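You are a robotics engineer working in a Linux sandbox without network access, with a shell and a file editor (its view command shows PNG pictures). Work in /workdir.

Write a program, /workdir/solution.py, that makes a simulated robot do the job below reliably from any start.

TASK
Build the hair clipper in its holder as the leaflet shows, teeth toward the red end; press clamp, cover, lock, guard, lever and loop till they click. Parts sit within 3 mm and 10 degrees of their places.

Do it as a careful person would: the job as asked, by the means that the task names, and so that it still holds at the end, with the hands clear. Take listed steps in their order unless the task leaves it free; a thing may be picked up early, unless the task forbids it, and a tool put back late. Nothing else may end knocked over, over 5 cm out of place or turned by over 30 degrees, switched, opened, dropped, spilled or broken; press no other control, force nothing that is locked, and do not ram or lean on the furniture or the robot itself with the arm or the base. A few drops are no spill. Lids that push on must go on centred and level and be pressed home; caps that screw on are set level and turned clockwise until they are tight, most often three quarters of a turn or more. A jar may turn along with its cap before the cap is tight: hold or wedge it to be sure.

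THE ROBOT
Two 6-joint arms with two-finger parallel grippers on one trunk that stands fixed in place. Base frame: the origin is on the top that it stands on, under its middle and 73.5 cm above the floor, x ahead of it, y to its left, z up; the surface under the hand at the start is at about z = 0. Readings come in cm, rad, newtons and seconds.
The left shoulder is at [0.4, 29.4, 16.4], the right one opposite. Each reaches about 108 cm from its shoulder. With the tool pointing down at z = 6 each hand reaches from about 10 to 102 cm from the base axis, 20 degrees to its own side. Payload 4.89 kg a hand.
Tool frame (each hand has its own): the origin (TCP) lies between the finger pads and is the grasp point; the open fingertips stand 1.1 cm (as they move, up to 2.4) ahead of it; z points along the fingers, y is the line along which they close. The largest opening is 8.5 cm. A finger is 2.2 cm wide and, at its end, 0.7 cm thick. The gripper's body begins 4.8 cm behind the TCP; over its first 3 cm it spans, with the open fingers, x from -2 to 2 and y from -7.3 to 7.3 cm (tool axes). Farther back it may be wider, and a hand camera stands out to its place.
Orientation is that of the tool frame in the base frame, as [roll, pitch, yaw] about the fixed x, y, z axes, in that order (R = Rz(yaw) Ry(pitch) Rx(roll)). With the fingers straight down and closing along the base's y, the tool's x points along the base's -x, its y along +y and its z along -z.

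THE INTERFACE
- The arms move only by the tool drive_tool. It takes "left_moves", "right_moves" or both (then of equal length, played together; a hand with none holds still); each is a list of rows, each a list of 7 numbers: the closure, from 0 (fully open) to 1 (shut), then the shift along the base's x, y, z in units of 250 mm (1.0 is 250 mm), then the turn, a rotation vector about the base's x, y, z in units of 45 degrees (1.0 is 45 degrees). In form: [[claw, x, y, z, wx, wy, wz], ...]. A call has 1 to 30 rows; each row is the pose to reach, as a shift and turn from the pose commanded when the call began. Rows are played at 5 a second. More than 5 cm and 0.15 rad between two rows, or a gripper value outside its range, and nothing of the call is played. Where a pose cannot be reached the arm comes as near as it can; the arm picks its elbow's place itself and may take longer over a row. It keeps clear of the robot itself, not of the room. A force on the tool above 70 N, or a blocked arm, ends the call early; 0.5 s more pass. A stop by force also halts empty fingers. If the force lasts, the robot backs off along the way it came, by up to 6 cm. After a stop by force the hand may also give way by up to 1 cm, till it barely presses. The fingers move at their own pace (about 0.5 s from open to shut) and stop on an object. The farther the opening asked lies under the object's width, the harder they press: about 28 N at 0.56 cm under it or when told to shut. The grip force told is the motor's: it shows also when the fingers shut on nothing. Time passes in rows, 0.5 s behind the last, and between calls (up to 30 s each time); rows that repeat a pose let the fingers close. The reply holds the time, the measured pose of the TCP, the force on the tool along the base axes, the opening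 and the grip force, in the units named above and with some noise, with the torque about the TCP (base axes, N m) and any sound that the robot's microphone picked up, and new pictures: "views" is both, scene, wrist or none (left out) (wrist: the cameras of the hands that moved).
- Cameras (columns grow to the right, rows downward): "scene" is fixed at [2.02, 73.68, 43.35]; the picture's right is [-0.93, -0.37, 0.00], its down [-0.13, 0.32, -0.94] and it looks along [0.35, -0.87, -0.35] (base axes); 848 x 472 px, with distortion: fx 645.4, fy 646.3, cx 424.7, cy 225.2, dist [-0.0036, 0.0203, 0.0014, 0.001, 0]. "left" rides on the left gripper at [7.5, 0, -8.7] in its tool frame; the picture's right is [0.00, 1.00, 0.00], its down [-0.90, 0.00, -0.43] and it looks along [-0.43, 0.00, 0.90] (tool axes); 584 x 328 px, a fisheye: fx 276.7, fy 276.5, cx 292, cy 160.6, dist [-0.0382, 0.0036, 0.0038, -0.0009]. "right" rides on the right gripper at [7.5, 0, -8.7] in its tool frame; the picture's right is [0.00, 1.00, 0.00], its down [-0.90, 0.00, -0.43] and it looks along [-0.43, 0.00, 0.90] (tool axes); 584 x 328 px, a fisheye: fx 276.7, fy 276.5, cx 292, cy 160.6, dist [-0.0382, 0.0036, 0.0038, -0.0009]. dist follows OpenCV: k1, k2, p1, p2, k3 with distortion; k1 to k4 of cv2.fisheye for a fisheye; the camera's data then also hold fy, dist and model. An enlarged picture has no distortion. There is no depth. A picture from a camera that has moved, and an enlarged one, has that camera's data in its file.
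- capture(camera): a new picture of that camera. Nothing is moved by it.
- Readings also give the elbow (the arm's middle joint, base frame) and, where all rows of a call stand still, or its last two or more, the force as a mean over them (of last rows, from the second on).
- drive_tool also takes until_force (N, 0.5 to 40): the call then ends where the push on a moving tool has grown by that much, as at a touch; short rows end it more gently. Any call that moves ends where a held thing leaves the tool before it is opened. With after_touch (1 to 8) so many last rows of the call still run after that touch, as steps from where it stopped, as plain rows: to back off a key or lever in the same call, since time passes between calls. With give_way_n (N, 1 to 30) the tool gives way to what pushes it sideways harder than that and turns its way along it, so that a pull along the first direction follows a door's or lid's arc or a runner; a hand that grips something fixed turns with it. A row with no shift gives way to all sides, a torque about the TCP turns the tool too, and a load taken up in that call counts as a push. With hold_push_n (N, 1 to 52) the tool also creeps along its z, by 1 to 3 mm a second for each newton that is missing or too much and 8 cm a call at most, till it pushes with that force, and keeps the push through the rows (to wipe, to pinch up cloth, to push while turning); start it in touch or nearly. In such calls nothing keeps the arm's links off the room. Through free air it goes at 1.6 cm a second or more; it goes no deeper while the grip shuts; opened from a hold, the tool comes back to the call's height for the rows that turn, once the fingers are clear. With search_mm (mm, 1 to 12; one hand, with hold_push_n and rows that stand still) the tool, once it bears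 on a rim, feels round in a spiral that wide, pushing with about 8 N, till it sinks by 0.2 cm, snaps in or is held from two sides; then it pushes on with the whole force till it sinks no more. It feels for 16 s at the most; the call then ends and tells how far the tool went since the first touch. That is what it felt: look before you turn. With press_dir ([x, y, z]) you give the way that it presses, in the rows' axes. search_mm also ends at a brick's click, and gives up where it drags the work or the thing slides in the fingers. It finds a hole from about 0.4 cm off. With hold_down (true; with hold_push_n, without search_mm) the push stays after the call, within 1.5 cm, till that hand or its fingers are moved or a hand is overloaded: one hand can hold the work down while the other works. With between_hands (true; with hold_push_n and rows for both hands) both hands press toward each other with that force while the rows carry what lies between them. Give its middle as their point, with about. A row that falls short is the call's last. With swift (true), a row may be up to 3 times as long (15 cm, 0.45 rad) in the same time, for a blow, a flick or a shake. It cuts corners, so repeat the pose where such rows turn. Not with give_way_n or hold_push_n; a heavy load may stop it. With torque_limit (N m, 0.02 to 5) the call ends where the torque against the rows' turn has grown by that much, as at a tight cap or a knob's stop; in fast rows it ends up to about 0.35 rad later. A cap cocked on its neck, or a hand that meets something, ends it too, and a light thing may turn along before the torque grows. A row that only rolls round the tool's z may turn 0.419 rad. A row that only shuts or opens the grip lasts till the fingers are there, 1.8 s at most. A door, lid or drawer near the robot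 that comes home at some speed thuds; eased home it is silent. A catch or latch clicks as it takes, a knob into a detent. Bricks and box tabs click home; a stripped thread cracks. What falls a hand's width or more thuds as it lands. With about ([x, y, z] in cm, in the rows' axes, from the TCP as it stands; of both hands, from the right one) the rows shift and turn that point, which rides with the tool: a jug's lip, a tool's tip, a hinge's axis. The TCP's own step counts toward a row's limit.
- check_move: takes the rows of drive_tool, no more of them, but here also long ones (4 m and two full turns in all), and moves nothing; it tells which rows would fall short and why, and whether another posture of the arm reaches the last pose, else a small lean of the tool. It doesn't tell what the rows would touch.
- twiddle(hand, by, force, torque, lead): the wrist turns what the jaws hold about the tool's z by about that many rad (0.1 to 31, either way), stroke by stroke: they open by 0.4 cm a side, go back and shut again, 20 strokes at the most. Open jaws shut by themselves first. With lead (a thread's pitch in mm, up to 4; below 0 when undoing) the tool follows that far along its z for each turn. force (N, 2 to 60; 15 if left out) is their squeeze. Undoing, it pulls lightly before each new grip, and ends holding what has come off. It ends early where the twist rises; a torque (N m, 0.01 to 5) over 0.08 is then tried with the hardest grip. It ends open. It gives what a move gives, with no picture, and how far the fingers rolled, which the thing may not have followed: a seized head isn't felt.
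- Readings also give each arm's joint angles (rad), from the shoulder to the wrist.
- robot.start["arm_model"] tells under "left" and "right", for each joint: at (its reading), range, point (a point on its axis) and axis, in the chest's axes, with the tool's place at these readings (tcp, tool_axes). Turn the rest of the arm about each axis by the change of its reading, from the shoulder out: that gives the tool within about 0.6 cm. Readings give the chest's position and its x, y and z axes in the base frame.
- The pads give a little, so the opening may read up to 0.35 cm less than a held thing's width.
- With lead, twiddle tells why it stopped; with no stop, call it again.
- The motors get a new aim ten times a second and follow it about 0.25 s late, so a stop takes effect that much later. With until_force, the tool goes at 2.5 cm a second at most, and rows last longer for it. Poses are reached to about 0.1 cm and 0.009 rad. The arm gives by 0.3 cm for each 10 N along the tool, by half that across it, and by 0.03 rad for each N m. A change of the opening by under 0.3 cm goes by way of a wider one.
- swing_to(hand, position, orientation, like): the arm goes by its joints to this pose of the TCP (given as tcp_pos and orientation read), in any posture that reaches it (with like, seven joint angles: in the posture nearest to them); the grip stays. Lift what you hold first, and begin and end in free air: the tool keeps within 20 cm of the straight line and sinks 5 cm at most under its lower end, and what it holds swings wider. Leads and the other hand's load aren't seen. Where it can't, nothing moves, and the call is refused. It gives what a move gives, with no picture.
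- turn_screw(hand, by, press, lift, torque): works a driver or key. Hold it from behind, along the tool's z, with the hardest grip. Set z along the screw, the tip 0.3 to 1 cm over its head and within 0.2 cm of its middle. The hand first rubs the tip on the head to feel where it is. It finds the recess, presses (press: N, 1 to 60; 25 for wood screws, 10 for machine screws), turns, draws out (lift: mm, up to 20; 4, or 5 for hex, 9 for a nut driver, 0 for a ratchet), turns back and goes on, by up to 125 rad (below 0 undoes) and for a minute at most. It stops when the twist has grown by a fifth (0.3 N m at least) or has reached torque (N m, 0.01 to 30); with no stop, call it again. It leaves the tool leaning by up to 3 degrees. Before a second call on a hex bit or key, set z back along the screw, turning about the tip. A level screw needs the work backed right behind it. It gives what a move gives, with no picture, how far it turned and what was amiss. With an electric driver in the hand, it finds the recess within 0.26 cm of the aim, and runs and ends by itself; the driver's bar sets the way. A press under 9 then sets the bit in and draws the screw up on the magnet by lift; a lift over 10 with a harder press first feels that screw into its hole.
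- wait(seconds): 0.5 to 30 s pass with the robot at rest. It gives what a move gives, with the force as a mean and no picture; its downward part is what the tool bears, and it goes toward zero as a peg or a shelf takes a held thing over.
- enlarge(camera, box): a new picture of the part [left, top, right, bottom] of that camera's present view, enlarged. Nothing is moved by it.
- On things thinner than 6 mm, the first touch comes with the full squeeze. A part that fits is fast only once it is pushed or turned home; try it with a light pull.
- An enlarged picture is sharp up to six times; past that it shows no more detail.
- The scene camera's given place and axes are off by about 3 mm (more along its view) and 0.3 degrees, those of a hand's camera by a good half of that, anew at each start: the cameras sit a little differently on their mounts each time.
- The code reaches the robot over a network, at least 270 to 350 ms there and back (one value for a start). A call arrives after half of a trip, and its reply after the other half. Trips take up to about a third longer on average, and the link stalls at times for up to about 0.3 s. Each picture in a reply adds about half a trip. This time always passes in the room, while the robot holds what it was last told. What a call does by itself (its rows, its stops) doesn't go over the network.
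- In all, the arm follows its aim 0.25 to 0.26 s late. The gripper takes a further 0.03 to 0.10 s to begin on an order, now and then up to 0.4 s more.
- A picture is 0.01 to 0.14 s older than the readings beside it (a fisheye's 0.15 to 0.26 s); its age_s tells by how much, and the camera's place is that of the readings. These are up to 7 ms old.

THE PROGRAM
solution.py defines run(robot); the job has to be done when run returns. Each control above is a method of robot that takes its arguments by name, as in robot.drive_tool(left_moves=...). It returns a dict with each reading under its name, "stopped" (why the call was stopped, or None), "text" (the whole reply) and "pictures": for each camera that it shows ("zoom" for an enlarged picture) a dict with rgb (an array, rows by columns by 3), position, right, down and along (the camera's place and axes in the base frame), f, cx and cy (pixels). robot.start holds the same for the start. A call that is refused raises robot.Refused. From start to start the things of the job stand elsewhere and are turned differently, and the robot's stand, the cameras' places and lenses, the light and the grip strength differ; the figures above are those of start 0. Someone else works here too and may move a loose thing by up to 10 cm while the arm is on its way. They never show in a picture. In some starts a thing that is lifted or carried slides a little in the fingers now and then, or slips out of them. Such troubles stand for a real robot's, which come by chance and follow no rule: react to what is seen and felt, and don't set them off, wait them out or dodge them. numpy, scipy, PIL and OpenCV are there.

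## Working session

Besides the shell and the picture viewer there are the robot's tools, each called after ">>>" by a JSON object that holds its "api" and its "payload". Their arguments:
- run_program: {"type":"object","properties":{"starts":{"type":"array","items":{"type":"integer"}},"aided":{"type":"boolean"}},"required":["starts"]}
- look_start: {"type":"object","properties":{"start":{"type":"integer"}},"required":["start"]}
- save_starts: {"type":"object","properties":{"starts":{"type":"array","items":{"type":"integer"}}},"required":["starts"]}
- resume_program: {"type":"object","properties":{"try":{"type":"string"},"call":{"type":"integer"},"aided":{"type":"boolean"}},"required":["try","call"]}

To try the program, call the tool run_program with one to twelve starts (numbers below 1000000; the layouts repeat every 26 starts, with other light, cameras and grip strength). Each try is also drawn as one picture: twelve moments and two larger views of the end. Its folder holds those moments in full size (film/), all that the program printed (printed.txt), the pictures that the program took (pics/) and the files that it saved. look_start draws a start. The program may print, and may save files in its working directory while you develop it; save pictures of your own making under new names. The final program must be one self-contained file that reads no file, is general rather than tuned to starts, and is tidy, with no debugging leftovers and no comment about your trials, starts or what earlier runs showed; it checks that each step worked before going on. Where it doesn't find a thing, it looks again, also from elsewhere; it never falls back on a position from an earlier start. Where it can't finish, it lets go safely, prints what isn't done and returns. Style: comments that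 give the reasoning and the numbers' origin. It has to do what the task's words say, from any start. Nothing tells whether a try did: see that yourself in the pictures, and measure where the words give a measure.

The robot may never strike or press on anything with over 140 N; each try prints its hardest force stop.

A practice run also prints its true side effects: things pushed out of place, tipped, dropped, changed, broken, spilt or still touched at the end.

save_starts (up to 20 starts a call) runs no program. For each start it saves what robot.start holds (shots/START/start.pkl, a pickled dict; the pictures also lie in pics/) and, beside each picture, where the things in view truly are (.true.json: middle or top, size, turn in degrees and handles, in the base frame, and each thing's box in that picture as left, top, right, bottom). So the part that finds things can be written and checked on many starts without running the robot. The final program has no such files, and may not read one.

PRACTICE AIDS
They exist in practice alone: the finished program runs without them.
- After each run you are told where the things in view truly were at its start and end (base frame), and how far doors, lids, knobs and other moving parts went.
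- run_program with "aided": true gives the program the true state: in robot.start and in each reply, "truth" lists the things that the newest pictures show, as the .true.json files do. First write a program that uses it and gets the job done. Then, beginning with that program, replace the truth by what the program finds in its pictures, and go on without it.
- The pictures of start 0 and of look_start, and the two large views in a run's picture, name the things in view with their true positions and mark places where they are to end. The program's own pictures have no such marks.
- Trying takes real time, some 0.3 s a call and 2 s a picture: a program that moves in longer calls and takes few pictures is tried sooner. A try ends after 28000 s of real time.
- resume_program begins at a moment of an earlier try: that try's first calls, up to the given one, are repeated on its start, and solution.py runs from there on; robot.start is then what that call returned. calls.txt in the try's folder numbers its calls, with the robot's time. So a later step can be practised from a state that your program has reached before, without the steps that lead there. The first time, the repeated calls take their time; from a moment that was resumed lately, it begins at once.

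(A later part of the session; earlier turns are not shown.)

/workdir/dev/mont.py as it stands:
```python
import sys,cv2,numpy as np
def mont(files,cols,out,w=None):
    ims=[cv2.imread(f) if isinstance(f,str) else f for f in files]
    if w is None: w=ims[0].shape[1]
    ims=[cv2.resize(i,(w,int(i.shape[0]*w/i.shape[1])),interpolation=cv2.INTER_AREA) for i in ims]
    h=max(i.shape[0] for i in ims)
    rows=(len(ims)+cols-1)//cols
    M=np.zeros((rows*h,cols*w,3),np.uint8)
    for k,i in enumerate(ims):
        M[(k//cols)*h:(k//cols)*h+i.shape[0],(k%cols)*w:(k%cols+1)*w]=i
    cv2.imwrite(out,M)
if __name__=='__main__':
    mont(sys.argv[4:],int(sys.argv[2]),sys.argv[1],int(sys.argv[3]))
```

View /workdir/v/a.png

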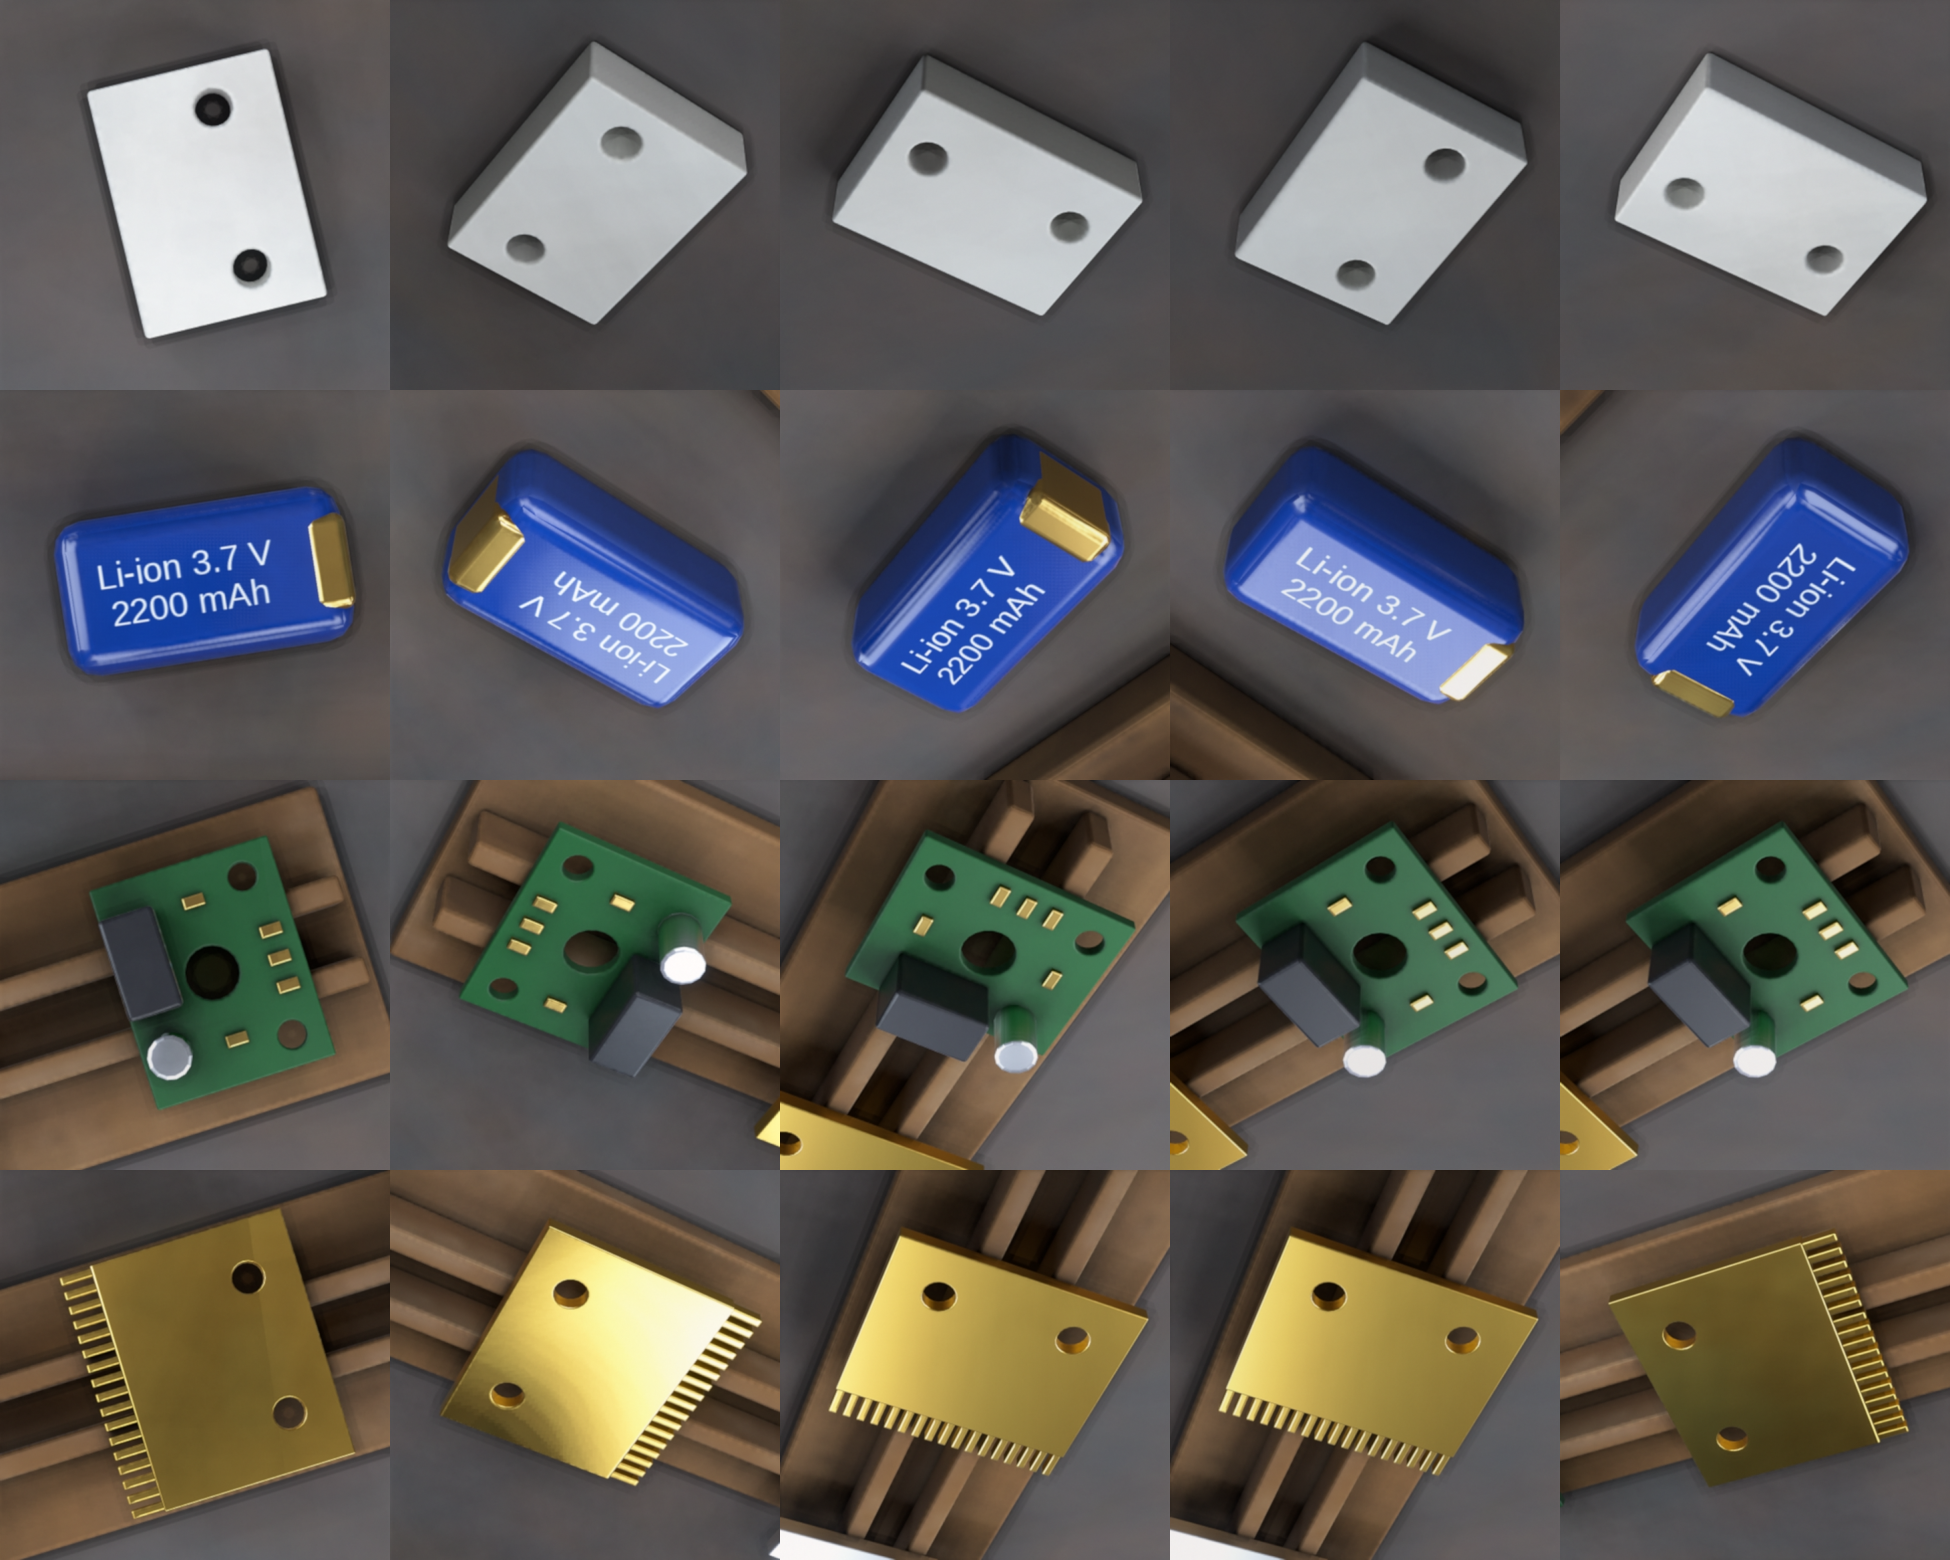

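View /workdir/v/b.png

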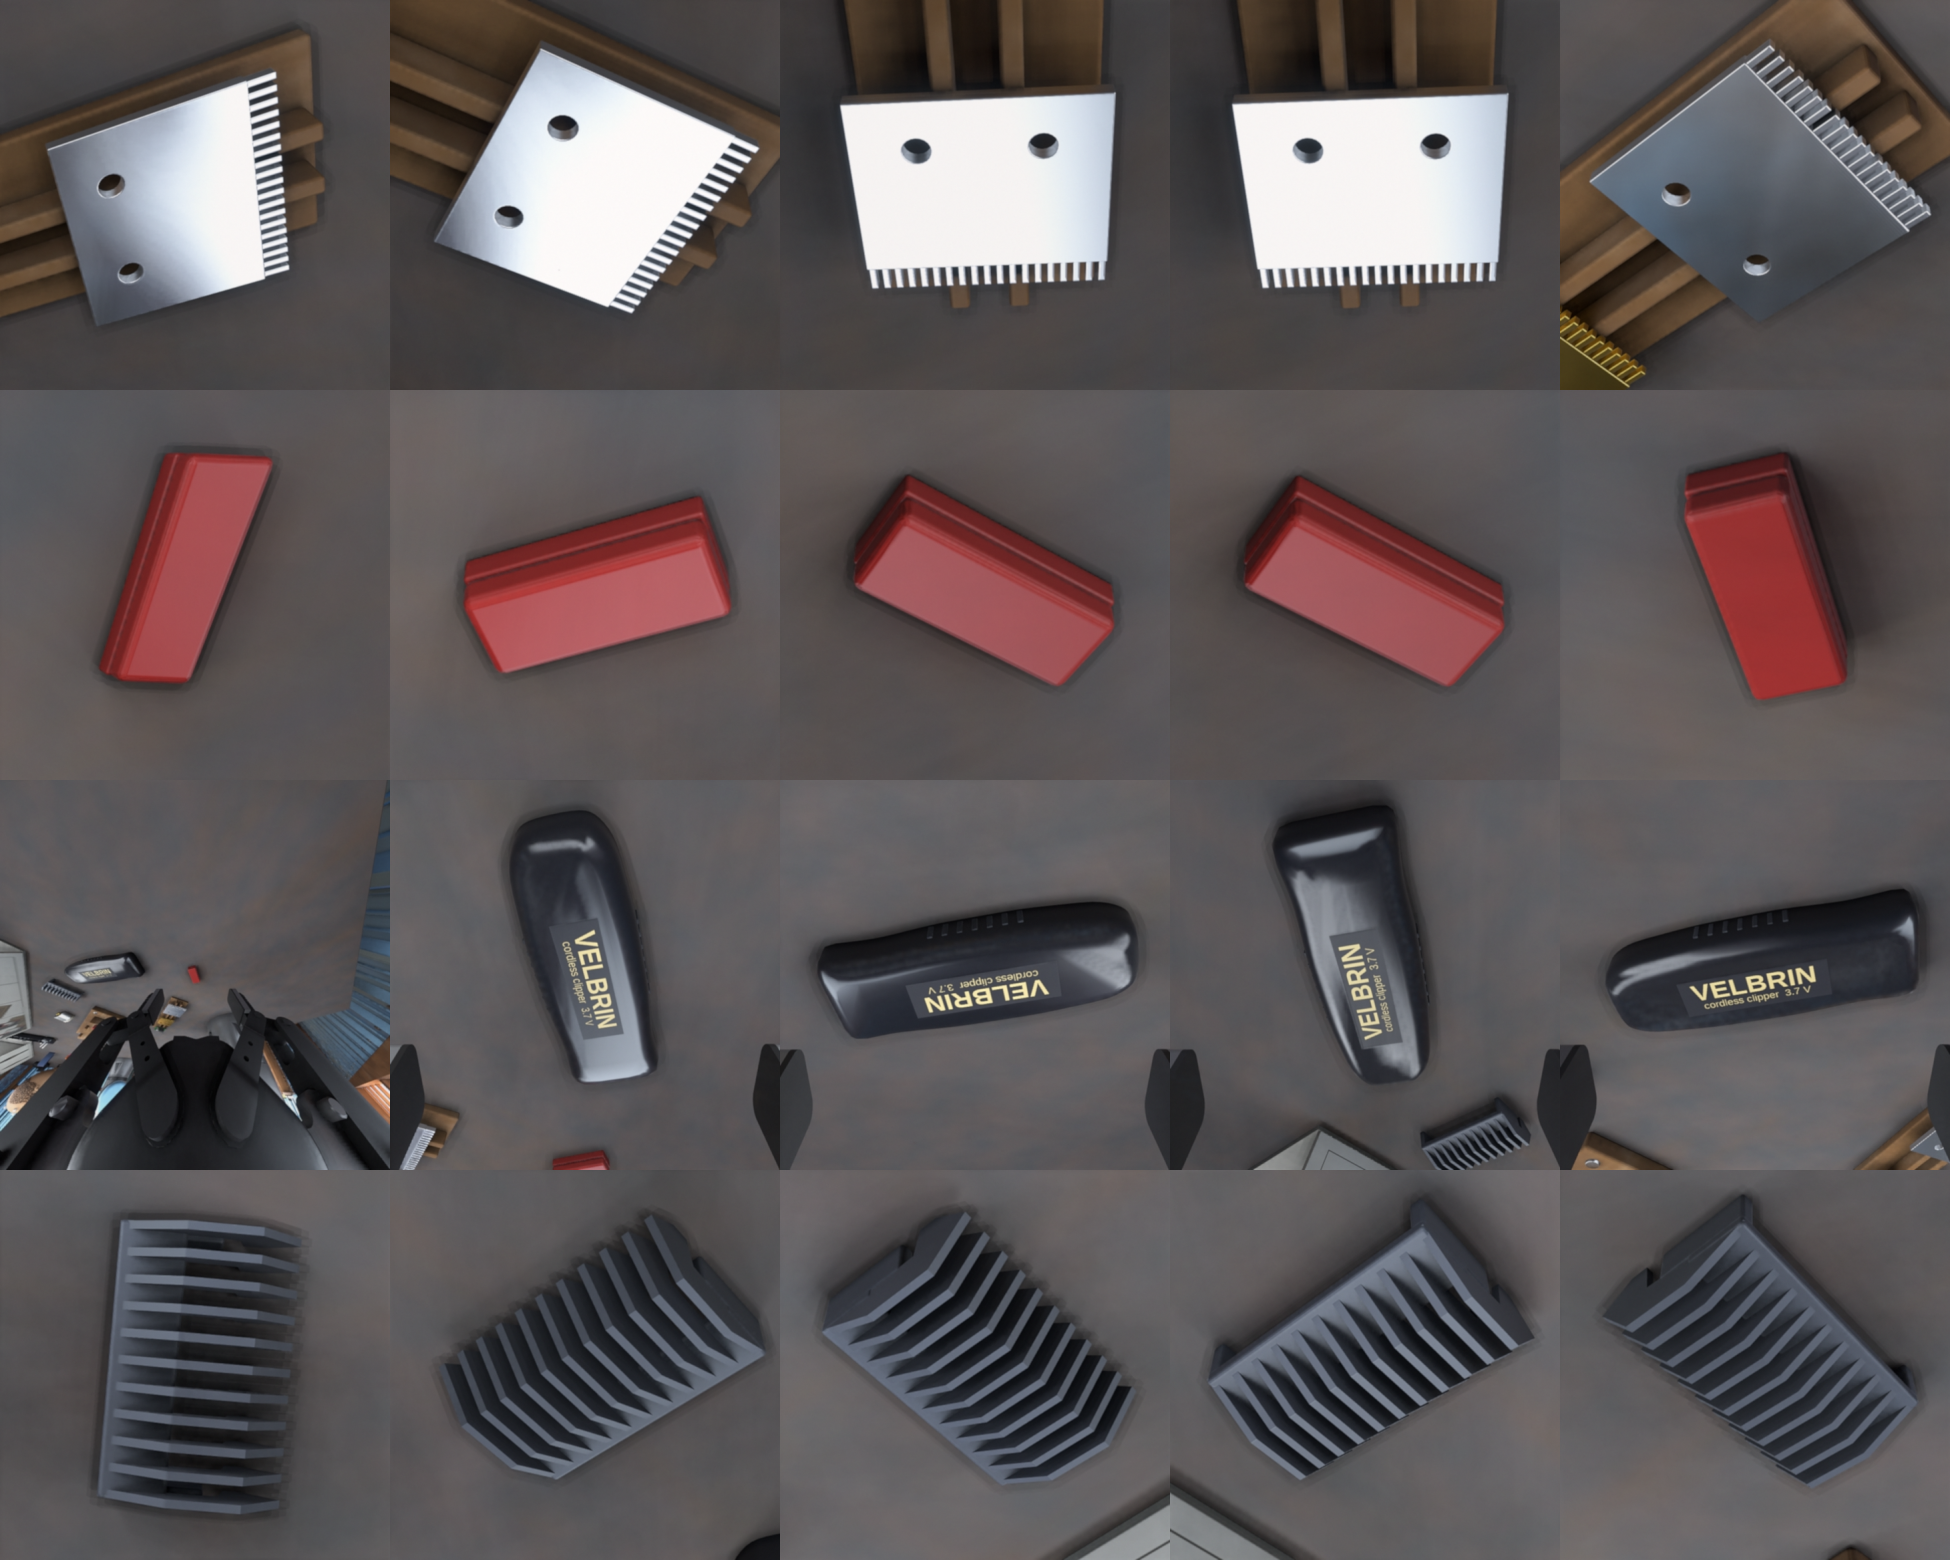

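View /workdir/v/c.png

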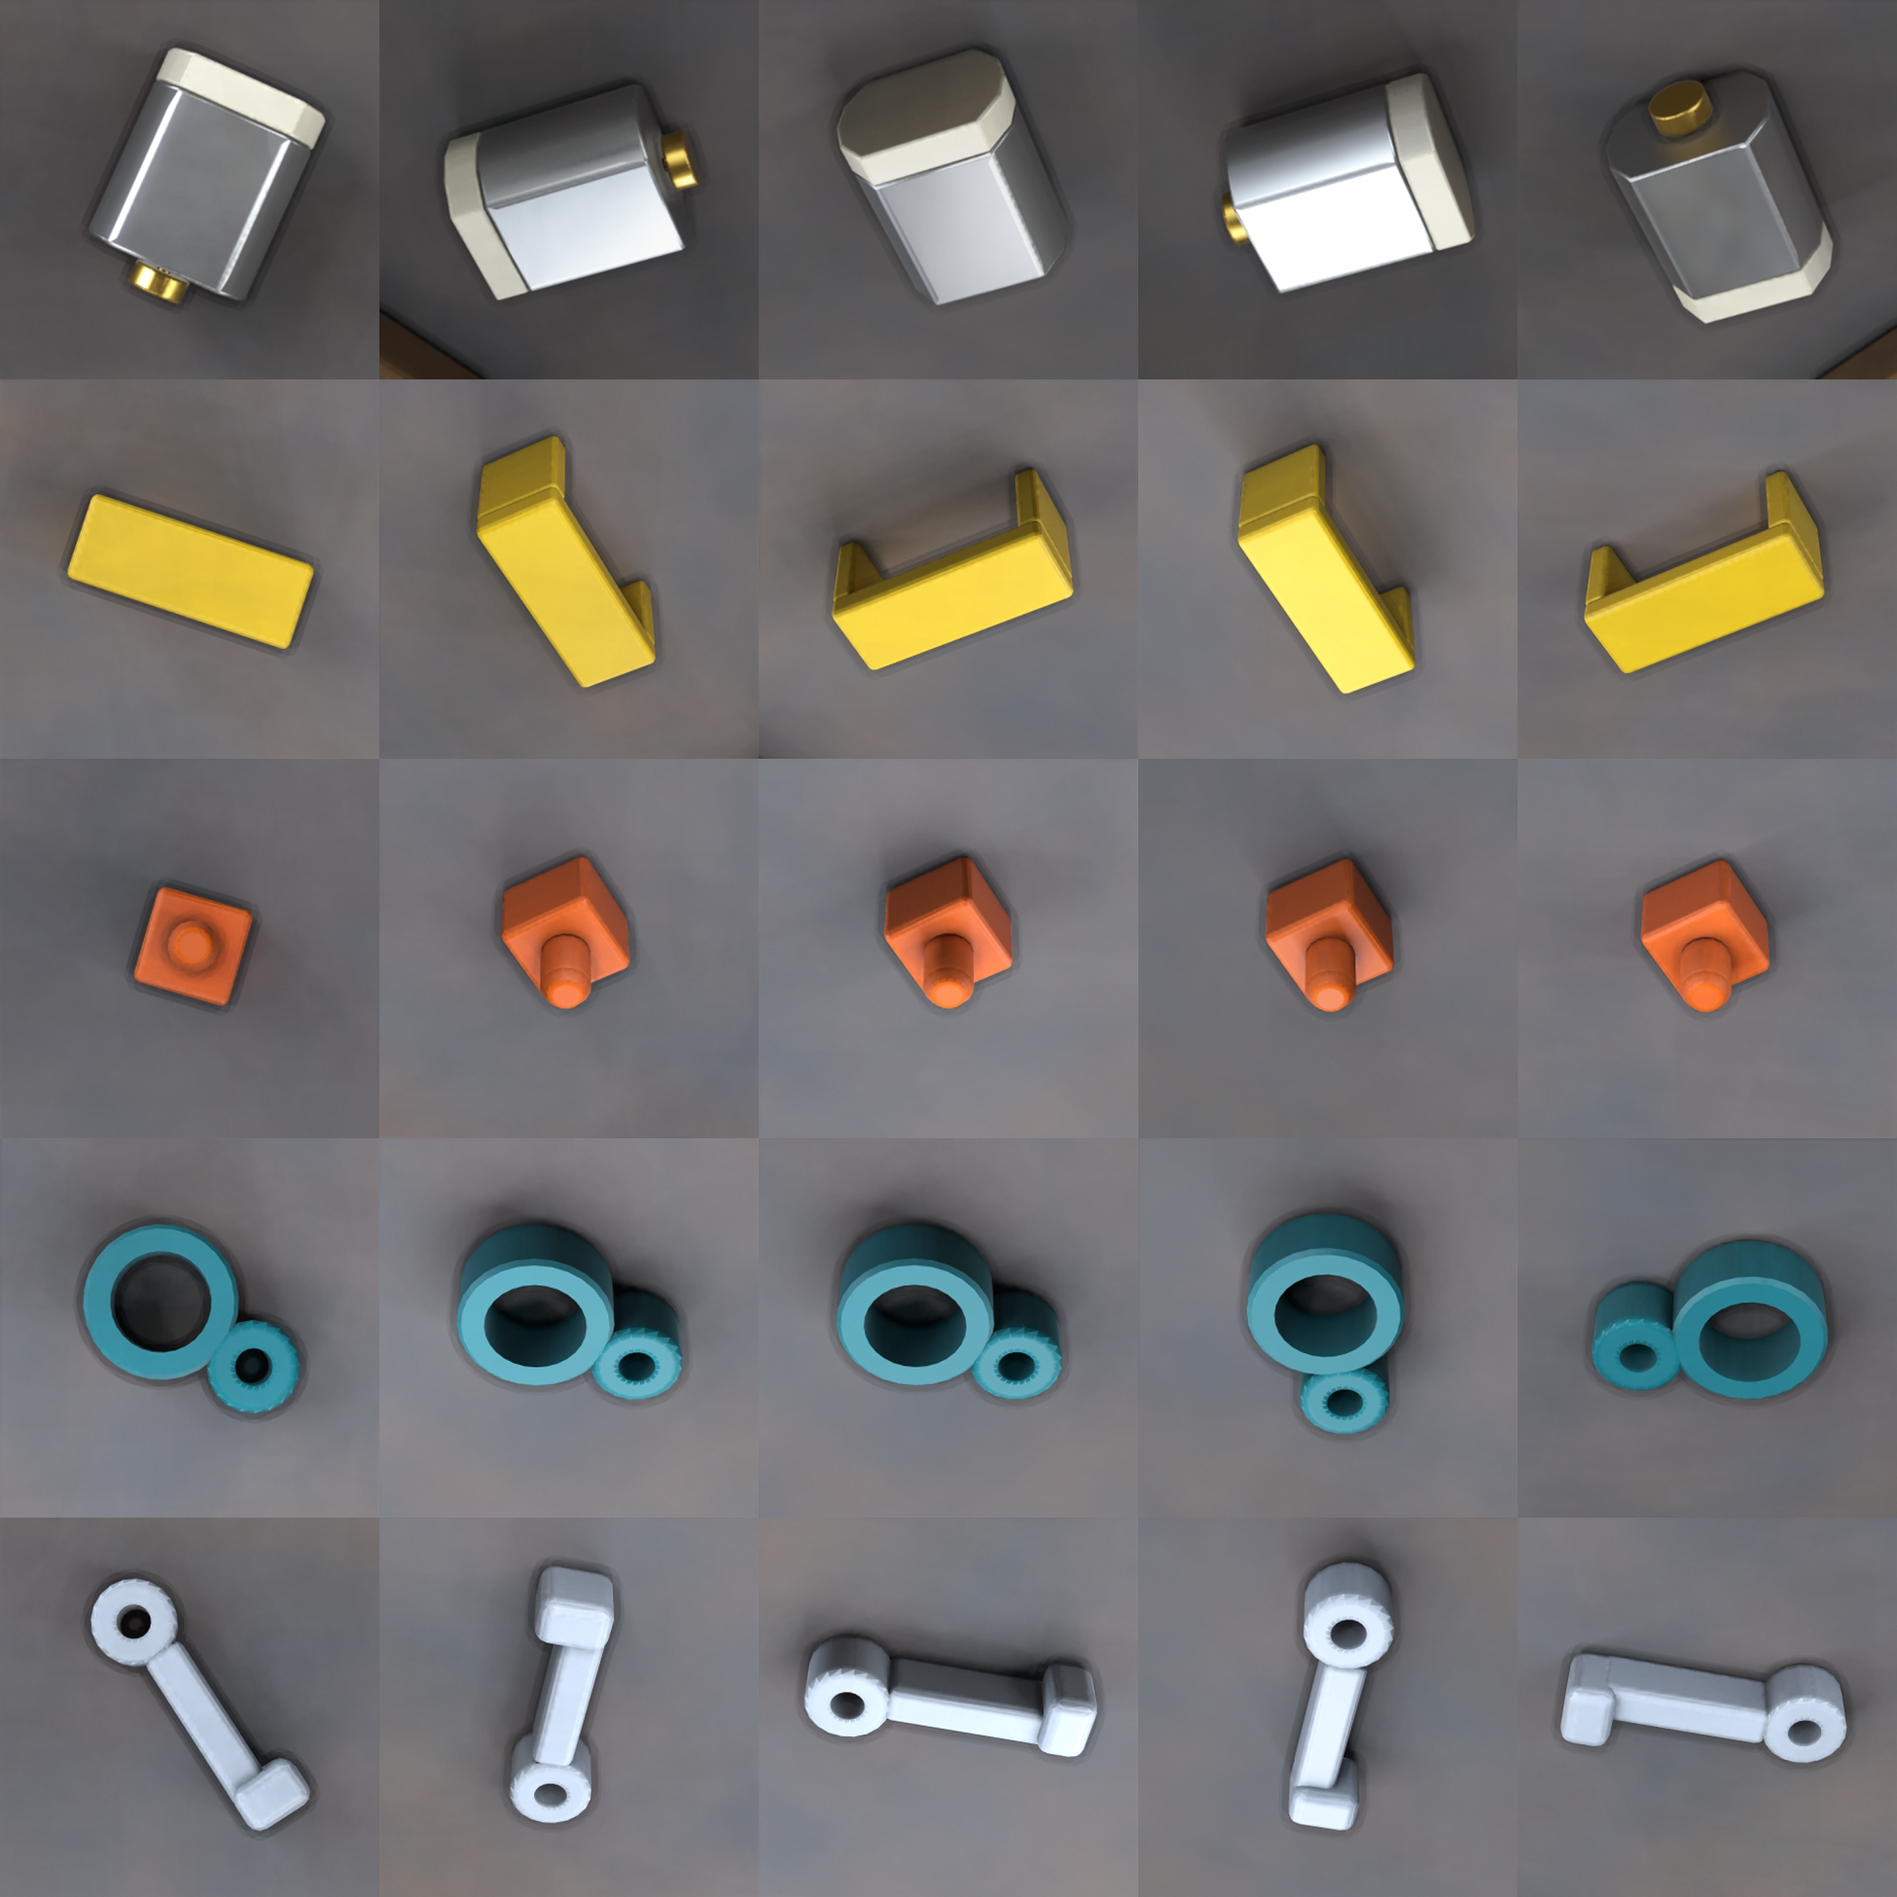

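```bash
cd /workdir; cat > dev/base0.py <<'E'
import numpy as np, cv2, pickle, json, os, time
from scipy.spatial.transform import Rotation as Rot
np.set_printoptions(precision=3,suppress=True,linewidth=200)
CAM_P=np.array([7.5,0,-8.7])
_a=np.arctan2(0.4293,0.9031)
CAM_R=np.array([[0,1,0],[-np.cos(_a),0,-np.sin(_a)],[-np.sin(_a),0,np.cos(_a)]]).T  # columns: right, down, along in tool
def down(yaw_deg,pitch=0):
    return Rot.from_euler('z',yaw_deg,degrees=True).as_matrix()@Rot.from_euler('y',-pitch,degrees=True).as_matrix()@np.diag([-1.,1,-1])
def heading(h,p):
    s=1 if h=='left' else -1
    dx,dy=p[0]-6,p[1]-42*s
    return np.degrees(np.arctan2(dy,dx)+s*np.arcsin(min(1,13.4/np.hypot(dx,dy))))
def wrap(a): return (a+180)%360-180
class Bot:
    def __init__(s,robot):
        s.r=robot; s.last=robot.start; s.claw={'left':0.,'right':0.}
    def pose(s,h):
        return np.array(s.last[h+'_tcp_pos'],float),Rot.from_euler('xyz',s.last[h+'_orientation']).as_matrix()
    def yp(s,h):
        p,R=s.pose(h); yaw=np.degrees(np.arctan2(-R[0,1],R[1,1])); hd=heading(h,p)
        q=s.last[h+'_joint angles']; est=np.degrees((q[6]-q[0])*(1 if h=='left' else -1))
        yaw=est+wrap(yaw-est); M=down(yaw).T@R
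        return yaw,np.degrees(-np.arctan2(M[0,2],M[2,2]))
    def go(s,h,p=None,yaw=None,pitch=0,claw=None,step=4.5,hold=0,**kw):
        p0,R0=s.pose(h); y0,t0=s.yp(h)
        p=p0 if p is None else np.array(p,float); yaw=y0 if yaw is None else yaw
        hd=heading(h,p); yaw=hd+wrap(yaw-hd)
        if claw is not None: s.claw[h]=claw
        n=int(max(1,np.ceil(np.linalg.norm(p-p0)/step),np.ceil(np.hypot(yaw-y0,pitch-t0)/8)))
        P=[(p0+(p-p0)*k/n,down(y0+(yaw-y0)*k/n,t0+(pitch-t0)*k/n)) for k in list(range(1,n+1))+[n]*hold]
        while P:
            c,P=P[:20],P[20:]
            rows=[[float(x) for x in [s.claw[h],*((q-p0)/25),*(Rot.from_matrix(R@R0.T).as_rotvec()/(np.pi/4))]] for q,R in c]
            s.last=s.r.drive_tool(**{h+'_moves':rows},**kw); p0,R0=c[-1]
            if s.last['stopped']: print('STOP',s.last['stopped']); break
        return s.last
    def look(s,h,target,dist,yaw=0,tilt=25.4,**kw):
        Rt=down(yaw,tilt-np.degrees(_a)); al=Rt@CAM_R[:,2]
        return s.go(h,np.array(target)-al*dist-Rt@CAM_P,yaw,tilt-np.degrees(_a),**kw)
    def save(s,name,pic,h=None):
        d=dict(pic); d['readings']={k:v for k,v in s.last.items() if k not in('pictures','truth','arm_model')}; d['hand']=h
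        d['truth']=s.last.get('truth')
        pickle.dump(d,open(name+'.pkl','wb'))
    def zoom(s,h,box,name=None):
        r=s.r.enlarge(camera=h,box=[int(b) for b in box]); p=r['pictures']['zoom']
        if name: s.save(name,p,h); cv2.imwrite(name+'.png',p['rgb'][...,::-1])
        return p
    def cap(s,h,name=None):
        r=s.r.capture(camera=h); p=r['pictures'][h]
        if name: s.save(name,p,h); cv2.imwrite(name+'.png',p['rgb'][...,::-1])
        return p
def proj(pic,P):
    P=np.atleast_2d(np.asarray(P,float))-pic['position']
    x,y,z=P@pic['right'],P@pic['down'],P@pic['along']
    if pic.get('model')=='fisheye':
        r=np.hypot(x,y)+1e-12; th=np.arctan2(r,z); k=pic['dist']
        td=th*(1+k[0]*th**2+k[1]*th**4+k[2]*th**6+k[3]*th**8)
        return np.c_[pic['cx']+pic['f']*td*x/r,pic['cy']+pic['fy']*td*y/r]
    return np.c_[pic['cx']+pic['f']*x/z,pic['cy']+pic.get('fy',pic['f'])*y/z]
def handcam(b,h):
    p,R=b.pose(h); c=dict(b.r.start['pictures'][h]); c['position']=p+R@CAM_P
    M=R@CAM_R; c['right'],c['down'],c['along']=M.T
    return c
def zoom_at(b,h,P,rad,name):
    c=handcam(b,h); u,v=proj(c,P)[0]; r=rad/np.linalg.norm(np.array(P)-c['position'])*c['f']
    return b.zoom(h,[max(0,u-r),max(0,v-r),min(584,u+r),min(328,v+r)],name)
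E
cat dev/base0.py > solution.py; cat >> solution.py <<'E'
def run(robot):
    b=Bot(robot)
    T={t['name']:t for t in robot.start['truth']}
    b.go('left',[40,30,35])
    b.go('right',[35,-30,35])
    def views(h,name,P,rad,VV,dist=17):
        for y,t in VV:
            b.look(h,P,dist,tilt=t,yaw=y,hold=3); zoom_at(b,h,P,rad,name+'_%d_%d'%(y,t))
            print(name,y,t,b.yp(h),b.last[h+'_joint angles'],time.time()-t0)
    t0=time.time()
    H=np.array([34.6,-9.3,2.5])
    views('right','holder',H,12.5,[(0,0),(0,25),(0,42),(-90,25),(-90,42),(-30,35),(45,35),(90,25),(90,42),(180,25),(180,10)],dist=28)
    for k,dy in enumerate((-7.5,0,7.5)):
        views('right','holder%d'%k,H+[0,dy,0],5,[(90,38),(0,0),(0,38),(-90,38)],dist=18)
    b.go('right',[35,-30,20],0)
    views('right','cover',T['clipper cover']['centre'],7.3,[(-33,0),(-33,25),(57,25),(147,25),(147,0)],dist=21)
    b.go('right',[35,-35,25],0)
    S=np.array(T['open clipper shell']['centre']); a=np.radians(T['open clipper shell']['yaw']); u=np.array([np.cos(a),np.sin(a),0])
    b.go('left',[45,25,20],0)
    views('left','shell',S,9.5,[(16,0),(16,25),(-74,0),(-74,25),(-74,42),(-164,25),(106,25),(106,42),(60,38)],dist=24)
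    for k,d in enumerate((-6,-2,2,6)):
        views('left','shell%d'%k,S+u*d-[0,0,0.7],3.4,[(106,38),(16,0),(16,38),(-74,38),(-164,30)][::1 if k%2==0 else -1],dist=17.5)
    b.go('left',[40,25,20],0)
    for p in ([35,5,6],[35,5,4],[35.3,5,4],[35.3,5.3,4],[35,5,8]):
        b.go('left',p,20)
        print(p,b.pose('left')[0]-p,b.yp('left'))
        for i in range(3):
            b.last=robot.wait(seconds=0.5); print('   wait',b.pose('left')[0]-p,b.yp('left'))
        for i in range(2):
            b.go('left',p,20); print('   again',b.pose('left')[0]-p,b.yp('left'))
E
```

```text
(no output)
```

>>> {"api": "run_program", "payload": {"starts": [0], "aided": true}}

```text
start 0: the program ran to its end; ended at 274 s after 153 calls; force stops 0; side effects: none; picture: runs/007_start0/film.png
truly, at the start (base frame, cm): open clipper shell middle [52.5, 25.4, 1.7], turned -164.0 degrees; switch slider middle [35.3, 14.6, 0.9], turned -106.0 degrees; circuit board middle [21.4, -25.0, 2.0], turned -73.0 degrees; battery pack middle [26.3, -14.7, 1.0], turned 99.0 degrees; clipper motor middle [44.0, -10.0, 0.9], turned -25.0 degrees; drive block middle [18.1, -10.9, 0.5], turned -77.0 degrees; gold comb plate middle [23.1, -30.4, 1.5], turned -73.0 degrees; steel comb plate middle [25.1, -36.9, 1.6], turned -73.0 degrees; motor clamp middle [31.2, 7.5, 0.8], turned -18.0 degrees; clipper cover middle [41.1, -36.8, 1.0], turned -123.0 degrees; plate lock middle [29.5, -47.7, 0.5], turned -117.0 degrees; grey guard comb middle [45.3, -23.8, 0.9], turned 85.0 degrees; taper lever middle [33.1, 22.4, 0.6], turned -147.0 degrees; hanging loop middle [20.6, 19.3, 0.5], turned 55.0 degrees; clipper leaflet middle [60.9, -9.5, 13.3], turned -90.0 degrees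; ribbed rest middle [23.4, -31.3, 0.7], turned -73.0 degrees
truly, at the end (base frame, cm): open clipper shell middle [52.5, 25.4, 1.7], turned -164.0 degrees; switch slider middle [35.3, 14.6, 0.9], turned -106.0 degrees; circuit board middle [21.4, -25.0, 2.0], turned -73.0 degrees; battery pack middle [26.3, -14.7, 1.0], turned 99.0 degrees; clipper motor middle [44.0, -10.0, 0.9], turned -25.0 degrees; drive block middle [18.1, -10.9, 0.5], turned -77.0 degrees; gold comb plate middle [23.1, -30.4, 1.5], turned -73.0 degrees; steel comb plate middle [25.1, -36.9, 1.6], turned -73.0 degrees; motor clamp middle [31.2, 7.5, 0.8], turned -18.0 degrees; clipper cover middle [41.1, -36.8, 1.0], turned -123.0 degrees; plate lock middle [29.5, -47.7, 0.5], turned -117.0 degrees; grey guard comb middle [45.3, -23.8, 0.9], turned 85.0 degrees; taper lever middle [33.1, 22.4, 0.6], turned -147.0 degrees; hanging loop middle [20.6, 19.3, 0.5], turned 55.0 degrees; ribbed rest middle [23.4, -31.3, 0.7], turned -73.0 degrees; clipper leaflet middle [60.9, -9.5, 13.3], turned -90.0 degrees
4(-0.11459303808355523))
   again [-0.02 -0.01  0.06] (np.float64(20.08706768971456), np.float64(-0.11459303808355523))
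   again [ 0.03 -0.09  0.06] (np.float64(20.08523632579181), np.float64(0.40108300072717157))
[35, 5, 4] [-0.11 -0.11  0.1 ] (np.float64(19.975315561665727), np.float64(-0.2292088348295534))
   wait [-0.1  -0.12  0.09] (np.float64(19.975773988436433), np.float64(-0.22921946391172662))
   wait [-0.1  -0.12  0.09] (np.float64(19.975773988436433), np.float64(-0.22921946391172662))
   wait [-0.1  -0.12  0.09] (np.float64(19.975773988436433), np.float64(-0.22921946391172662))
   again [-0.07 -0.1   0.15] (np.float64(19.571864041801188), np.float64(0.11459157804038123))
   again [ 0.13  0.1  -0.27] (np.float64(20.200398625497968), np.float64(-0.11461596413810271))
[35.3, 5, 4] [ 0.   -0.01  0.01] (np.float64(20.430842366793055), np.float64(-0.11459303808355517))
   wait [0.   0.   0.02] (np.float64(20.430842366793055), np.float64(-0.11459303808355517))
   wait [0.   0.   0.02] (np.float64(20.430842366793055), np.float64(-0.11459303808355517))
   wait [0.   0.   0.02] (np.float64(20.430842366793055), np.float64(-0.11459303808355517))
   again [0.01 0.   0.02] (np.float64(19.915592040447994), np.float64(4.4133731264824615e-17))
   again [-0.01  0.01  0.  ] (np.float64(19.915180351175312), np.float64(-0.1145930380835552))
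[35.3, 5.3, 4] [-0.1  -0.01 -0.13] (np.float64(19.91398985318495), np.float64(0.2864878579131623))
   wait [-0.1   0.01 -0.13] (np.float64(19.91456282086867), np.float64(0.28648259511829516))
   wait [-0.1   0.01 -0.13] (np.float64(19.91456282086867), np.float64(0.28648259511829516))
   wait [-0.1   0.01 -0.13] (np.float64(19.91456282086867), np.float64(0.28648259511829516))
   again [0.   0.01 0.1 ] (np.float64(19.91456282086867), np.float64(0.28648259511829516))
   again [-0.01  0.03 -0.02] (np.float64(19.913989853184948), np.float64(-0.28648785791316234))
[35, 5, 8] [-0.1  -0.17  0.05] (np.float64(20.431254056065736), np.float64(-1.2864817993545891e-17))
   wait [-0.11 -0.2   0.01] (np.float64(20.31666249703957), np.float64(-1.3429813893447312e-18))
   wait [-0.11 -0.2   0.02] (np.float64(20.31666249703957), np.float64(-1.3429813893447312e-18))
   wait [-0.11 -0.2   0.02] (np.float64(20.31666249703957), np.float64(-1.3429813893447312e-18))
   again [0.03 0.02 0.01] (np.float64(19.801000481421855), np.float64(-1.7611963513323562e-17))
   again [0.02 0.01 0.01] (np.float64(19.801000481421855), np.float64(-7.70375682703288e-18))
```

```bash
cd /workdir; R=runs/007_start0; cat $R/printed.txt | cut -c1-150 | sed -n '1,12p;50,200p'; python3 dev/mont.py v/a.png 3 584 $R/holder_0_0.png $R/holder_90_42.png $R/holder0_0_38.png $R/holder2_90_38.png $R/holder0_0_0.png $R/holder2_0_0.png;  python3 dev/mont.py v/b.png 4 480 $R/shell[0-3]_16_0.png $R/shell[0-3]_106_38.png $R/shell[0-3]_16_38.png
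```

```text
holder 0 0 (np.float64(0.11667946152967801), np.float64(-25.66877086003312)) [0.4, 0.133, 0.0, 1.784, 1.499, 1.398, 0.361] 3.5065553188323975
holder 0 25 (np.float64(-0.43646790764727755), np.float64(-0.40107563302066845)) [0.599, -0.185, 0.0, 2.142, 1.953, 1.564, 0.606] 6.317709445953369
holder 0 42 (np.float64(-0.048907938076089286), np.float64(16.272038938075173)) [0.812, -0.276, 0.0, 2.353, 2.276, 1.777, 0.791] 11.593585014343262
holder -90 25 (np.float64(-89.70139522725297), np.float64(-0.2864796242121923)) [0.625, -0.028, 0.0, 2.007, 1.981, 1.566, 2.19] 21.418267011642456
holder -90 42 (np.float64(-89.9049407786748), np.float64(16.61581425378396)) [0.801, 0.213, 0.0, 1.763, 1.766, 1.772, 2.391] 28.459030866622925
holder -30 35 (np.float64(-30.186884924655153), np.float64(9.683010493240348)) [0.794, -0.11, 0.0, 2.135, 2.065, 1.735, 1.318] 37.94774079322815
holder 45 35 (np.float64(44.78773866275764), np.float64(9.797581622469979)) [0.445, -0.408, 0.0, 2.374, 2.126, 1.515, -0.332] 44.33361268043518
holder 90 25 (np.float64(90.27590428510537), np.float64(-0.6875510978671571)) [0.447, -0.19, 0.0, 2.145, 1.951, 1.583, -1.131] 47.628228425979614
holder 90 42 (np.float64(90.07674068823448), np.float64(16.67311013885444)) [0.108, -0.379, 0.0, 2.367, 2.021, 1.281, -1.457] 50.57594418525696
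holder 180 25 (np.float64(179.88476967934793), np.float64(-0.401071473868585)) [0.494, -0.035, 0.0, 2.019, 1.991, 1.576, -2.648] 55.90240001678467
holder 180 10 (np.float64(179.90992416888128), np.float64(-15.584488279891273)) [0.63, -0.188, 0.0, 2.217, 2.251, 1.728, -2.527] 62.811383962631226
holder0 90 38 (np.float64(90.23760554639377), np.float64(12.719693509657363)) [0.157, -0.216, 0.0, 2.471, 2.288, 1.351, -1.414] 70.6854157447815
shell2 16 38 (np.float64(15.926240466559072), np.float64(12.376563981993106)) [0.138, 0.099, 0.0, 2.311, 2.611, 1.651, 0.408] 301.63048911094666
shell2 -74 38 (np.float64(-73.80504596353), np.float64(12.720184950715936)) [-0.066, 0.094, 0.0, 2.262, 2.412, 1.356, -1.349] 305.5508987903595
shell2 -164 30 (np.float64(-164.01719114341995), np.float64(4.583663959025285)) [0.065, 0.187, 0.0, 2.08, 2.192, 1.543, -2.798] 308.77294182777405
shell3 -164 30 (np.float64(-163.90259958439378), np.float64(4.583663959025286)) [0.098, 0.117, 0.0, 2.168, 2.21, 1.541, -2.765] 311.04974269866943
shell3 -74 38 (np.float64(-74.29444841708637), np.float64(12.776960831776124)) [-0.051, 0.021, 0.0, 2.342, 2.412, 1.354, -1.342] 314.9243378639221
shell3 16 38 (np.float64(15.96308143078337), np.float64(12.376135561436834)) [0.183, 0.033, 0.0, 2.381, 2.609, 1.663, 0.454] 318.59034967422485
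shell3 16 0 (np.float64(16.030473827479064), np.float64(-25.211015614706607)) [0.024, 0.318, 0.0, 1.888, 1.784, 1.449, 0.279] 323.78570103645325
shell3 106 38 (np.float64(105.92383480400716), np.float64(12.375892491002457)) [0.25, 0.183, 0.0, 2.098, 2.171, 1.758, 2.108] 337.36046504974365
[35, 5, 6] [ 0.2   0.17 -0.18] (np.float64(20.08747937898724), np.float64(-6.738879348261434e-17))
   wait [ 0.23  0.18 -0.13] (np.float64(20.08706768971456), np.float64(-0.11459303808355523))
   wait [ 0.23  0.18 -0.14] (np.float64(20.08706768971456), np.float64(-0.11459303808355523))
   wait [ 0.23  0.18 -0.14] (np.float64(20.08706768971456), np.float64(-0.11459303808355523))
   again [-0.02 -0.01  0.06] (np.float64(20.08706768971456), np.float64(-0.11459303808355523))
   again [ 0.03 -0.09  0.06] (np.float64(20.08523632579181), np.float64(0.40108300072717157))
[35, 5, 4] [-0.11 -0.11  0.1 ] (np.float64(19.975315561665727), np.float64(-0.2292088348295534))
   wait [-0.1  -0.12  0.09] (np.float64(19.975773988436433), np.float64(-0.22921946391172662))
   wait [-0.1  -0.12  0.09] (np.float64(19.975773988436433), np.float64(-0.22921946391172662))
   wait [-0.1  -0.12  0.09] (np.float64(19.975773988436433), np.float64(-0.22921946391172662))
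   again [-0.07 -0.1   0.15] (np.float64(19.571864041801188), np.float64(0.11459157804038123))
   again [ 0.13  0.1  -0.27] (np.float64(20.200398625497968), np.float64(-0.11461596413810271))
[35.3, 5, 4] [ 0.   -0.01  0.01] (np.float64(20.430842366793055), np.float64(-0.11459303808355517))
   wait [0.   0.   0.02] (np.float64(20.430842366793055), np.float64(-0.11459303808355517))
   wait [0.   0.   0.02] (np.float64(20.430842366793055), np.float64(-0.11459303808355517))
   wait [0.   0.   0.02] (np.float64(20.430842366793055), np.float64(-0.11459303808355517))
   again [0.01 0.   0.02] (np.float64(19.915592040447994), np.float64(4.4133731264824615e-17))
   again [-0.01  0.01  0.  ] (np.float64(19.915180351175312), np.float64(-0.1145930380835552))
[35.3, 5.3, 4] [-0.1  -0.01 -0.13] (np.float64(19.91398985318495), np.float64(0.2864878579131623))
   wait [-0.1   0.01 -0.13] (np.float64(19.91456282086867), np.float64(0.28648259511829516))
   wait [-0.1   0.01 -0.13] (np.float64(19.91456282086867), np.float64(0.28648259511829516))
   wait [-0.1   0.01 -0.13] (np.float64(19.91456282086867), np.float64(0.28648259511829516))
   again [0.   0.01 0.1 ] (np.float64(19.91456282086867), np.float64(0.28648259511829516))
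   again [-0.01  0.03 -0.02] (np.float64(19.913989853184948), np.float64(-0.28648785791316234))
[35, 5, 8] [-0.1  -0.17  0.05] (np.float64(20.431254056065736), np.float64(-1.2864817993545891e-17))
   wait [-0.11 -0.2   0.01] (np.float64(20.31666249703957), np.float64(-1.3429813893447312e-18))
   wait [-0.11 -0.2   0.02] (np.float64(20.31666249703957), np.float64(-1.3429813893447312e-18))
   wait [-0.11 -0.2   0.02] (np.float64(20.31666249703957), np.float64(-1.3429813893447312e-18))
   again [0.03 0.02 0.01] (np.float64(19.801000481421855), np.float64(-1.7611963513323562e-17))
   again [0.02 0.01 0.01] (np.float64(19.801000481421855), np.float64(-7.70375682703288e-18))
```

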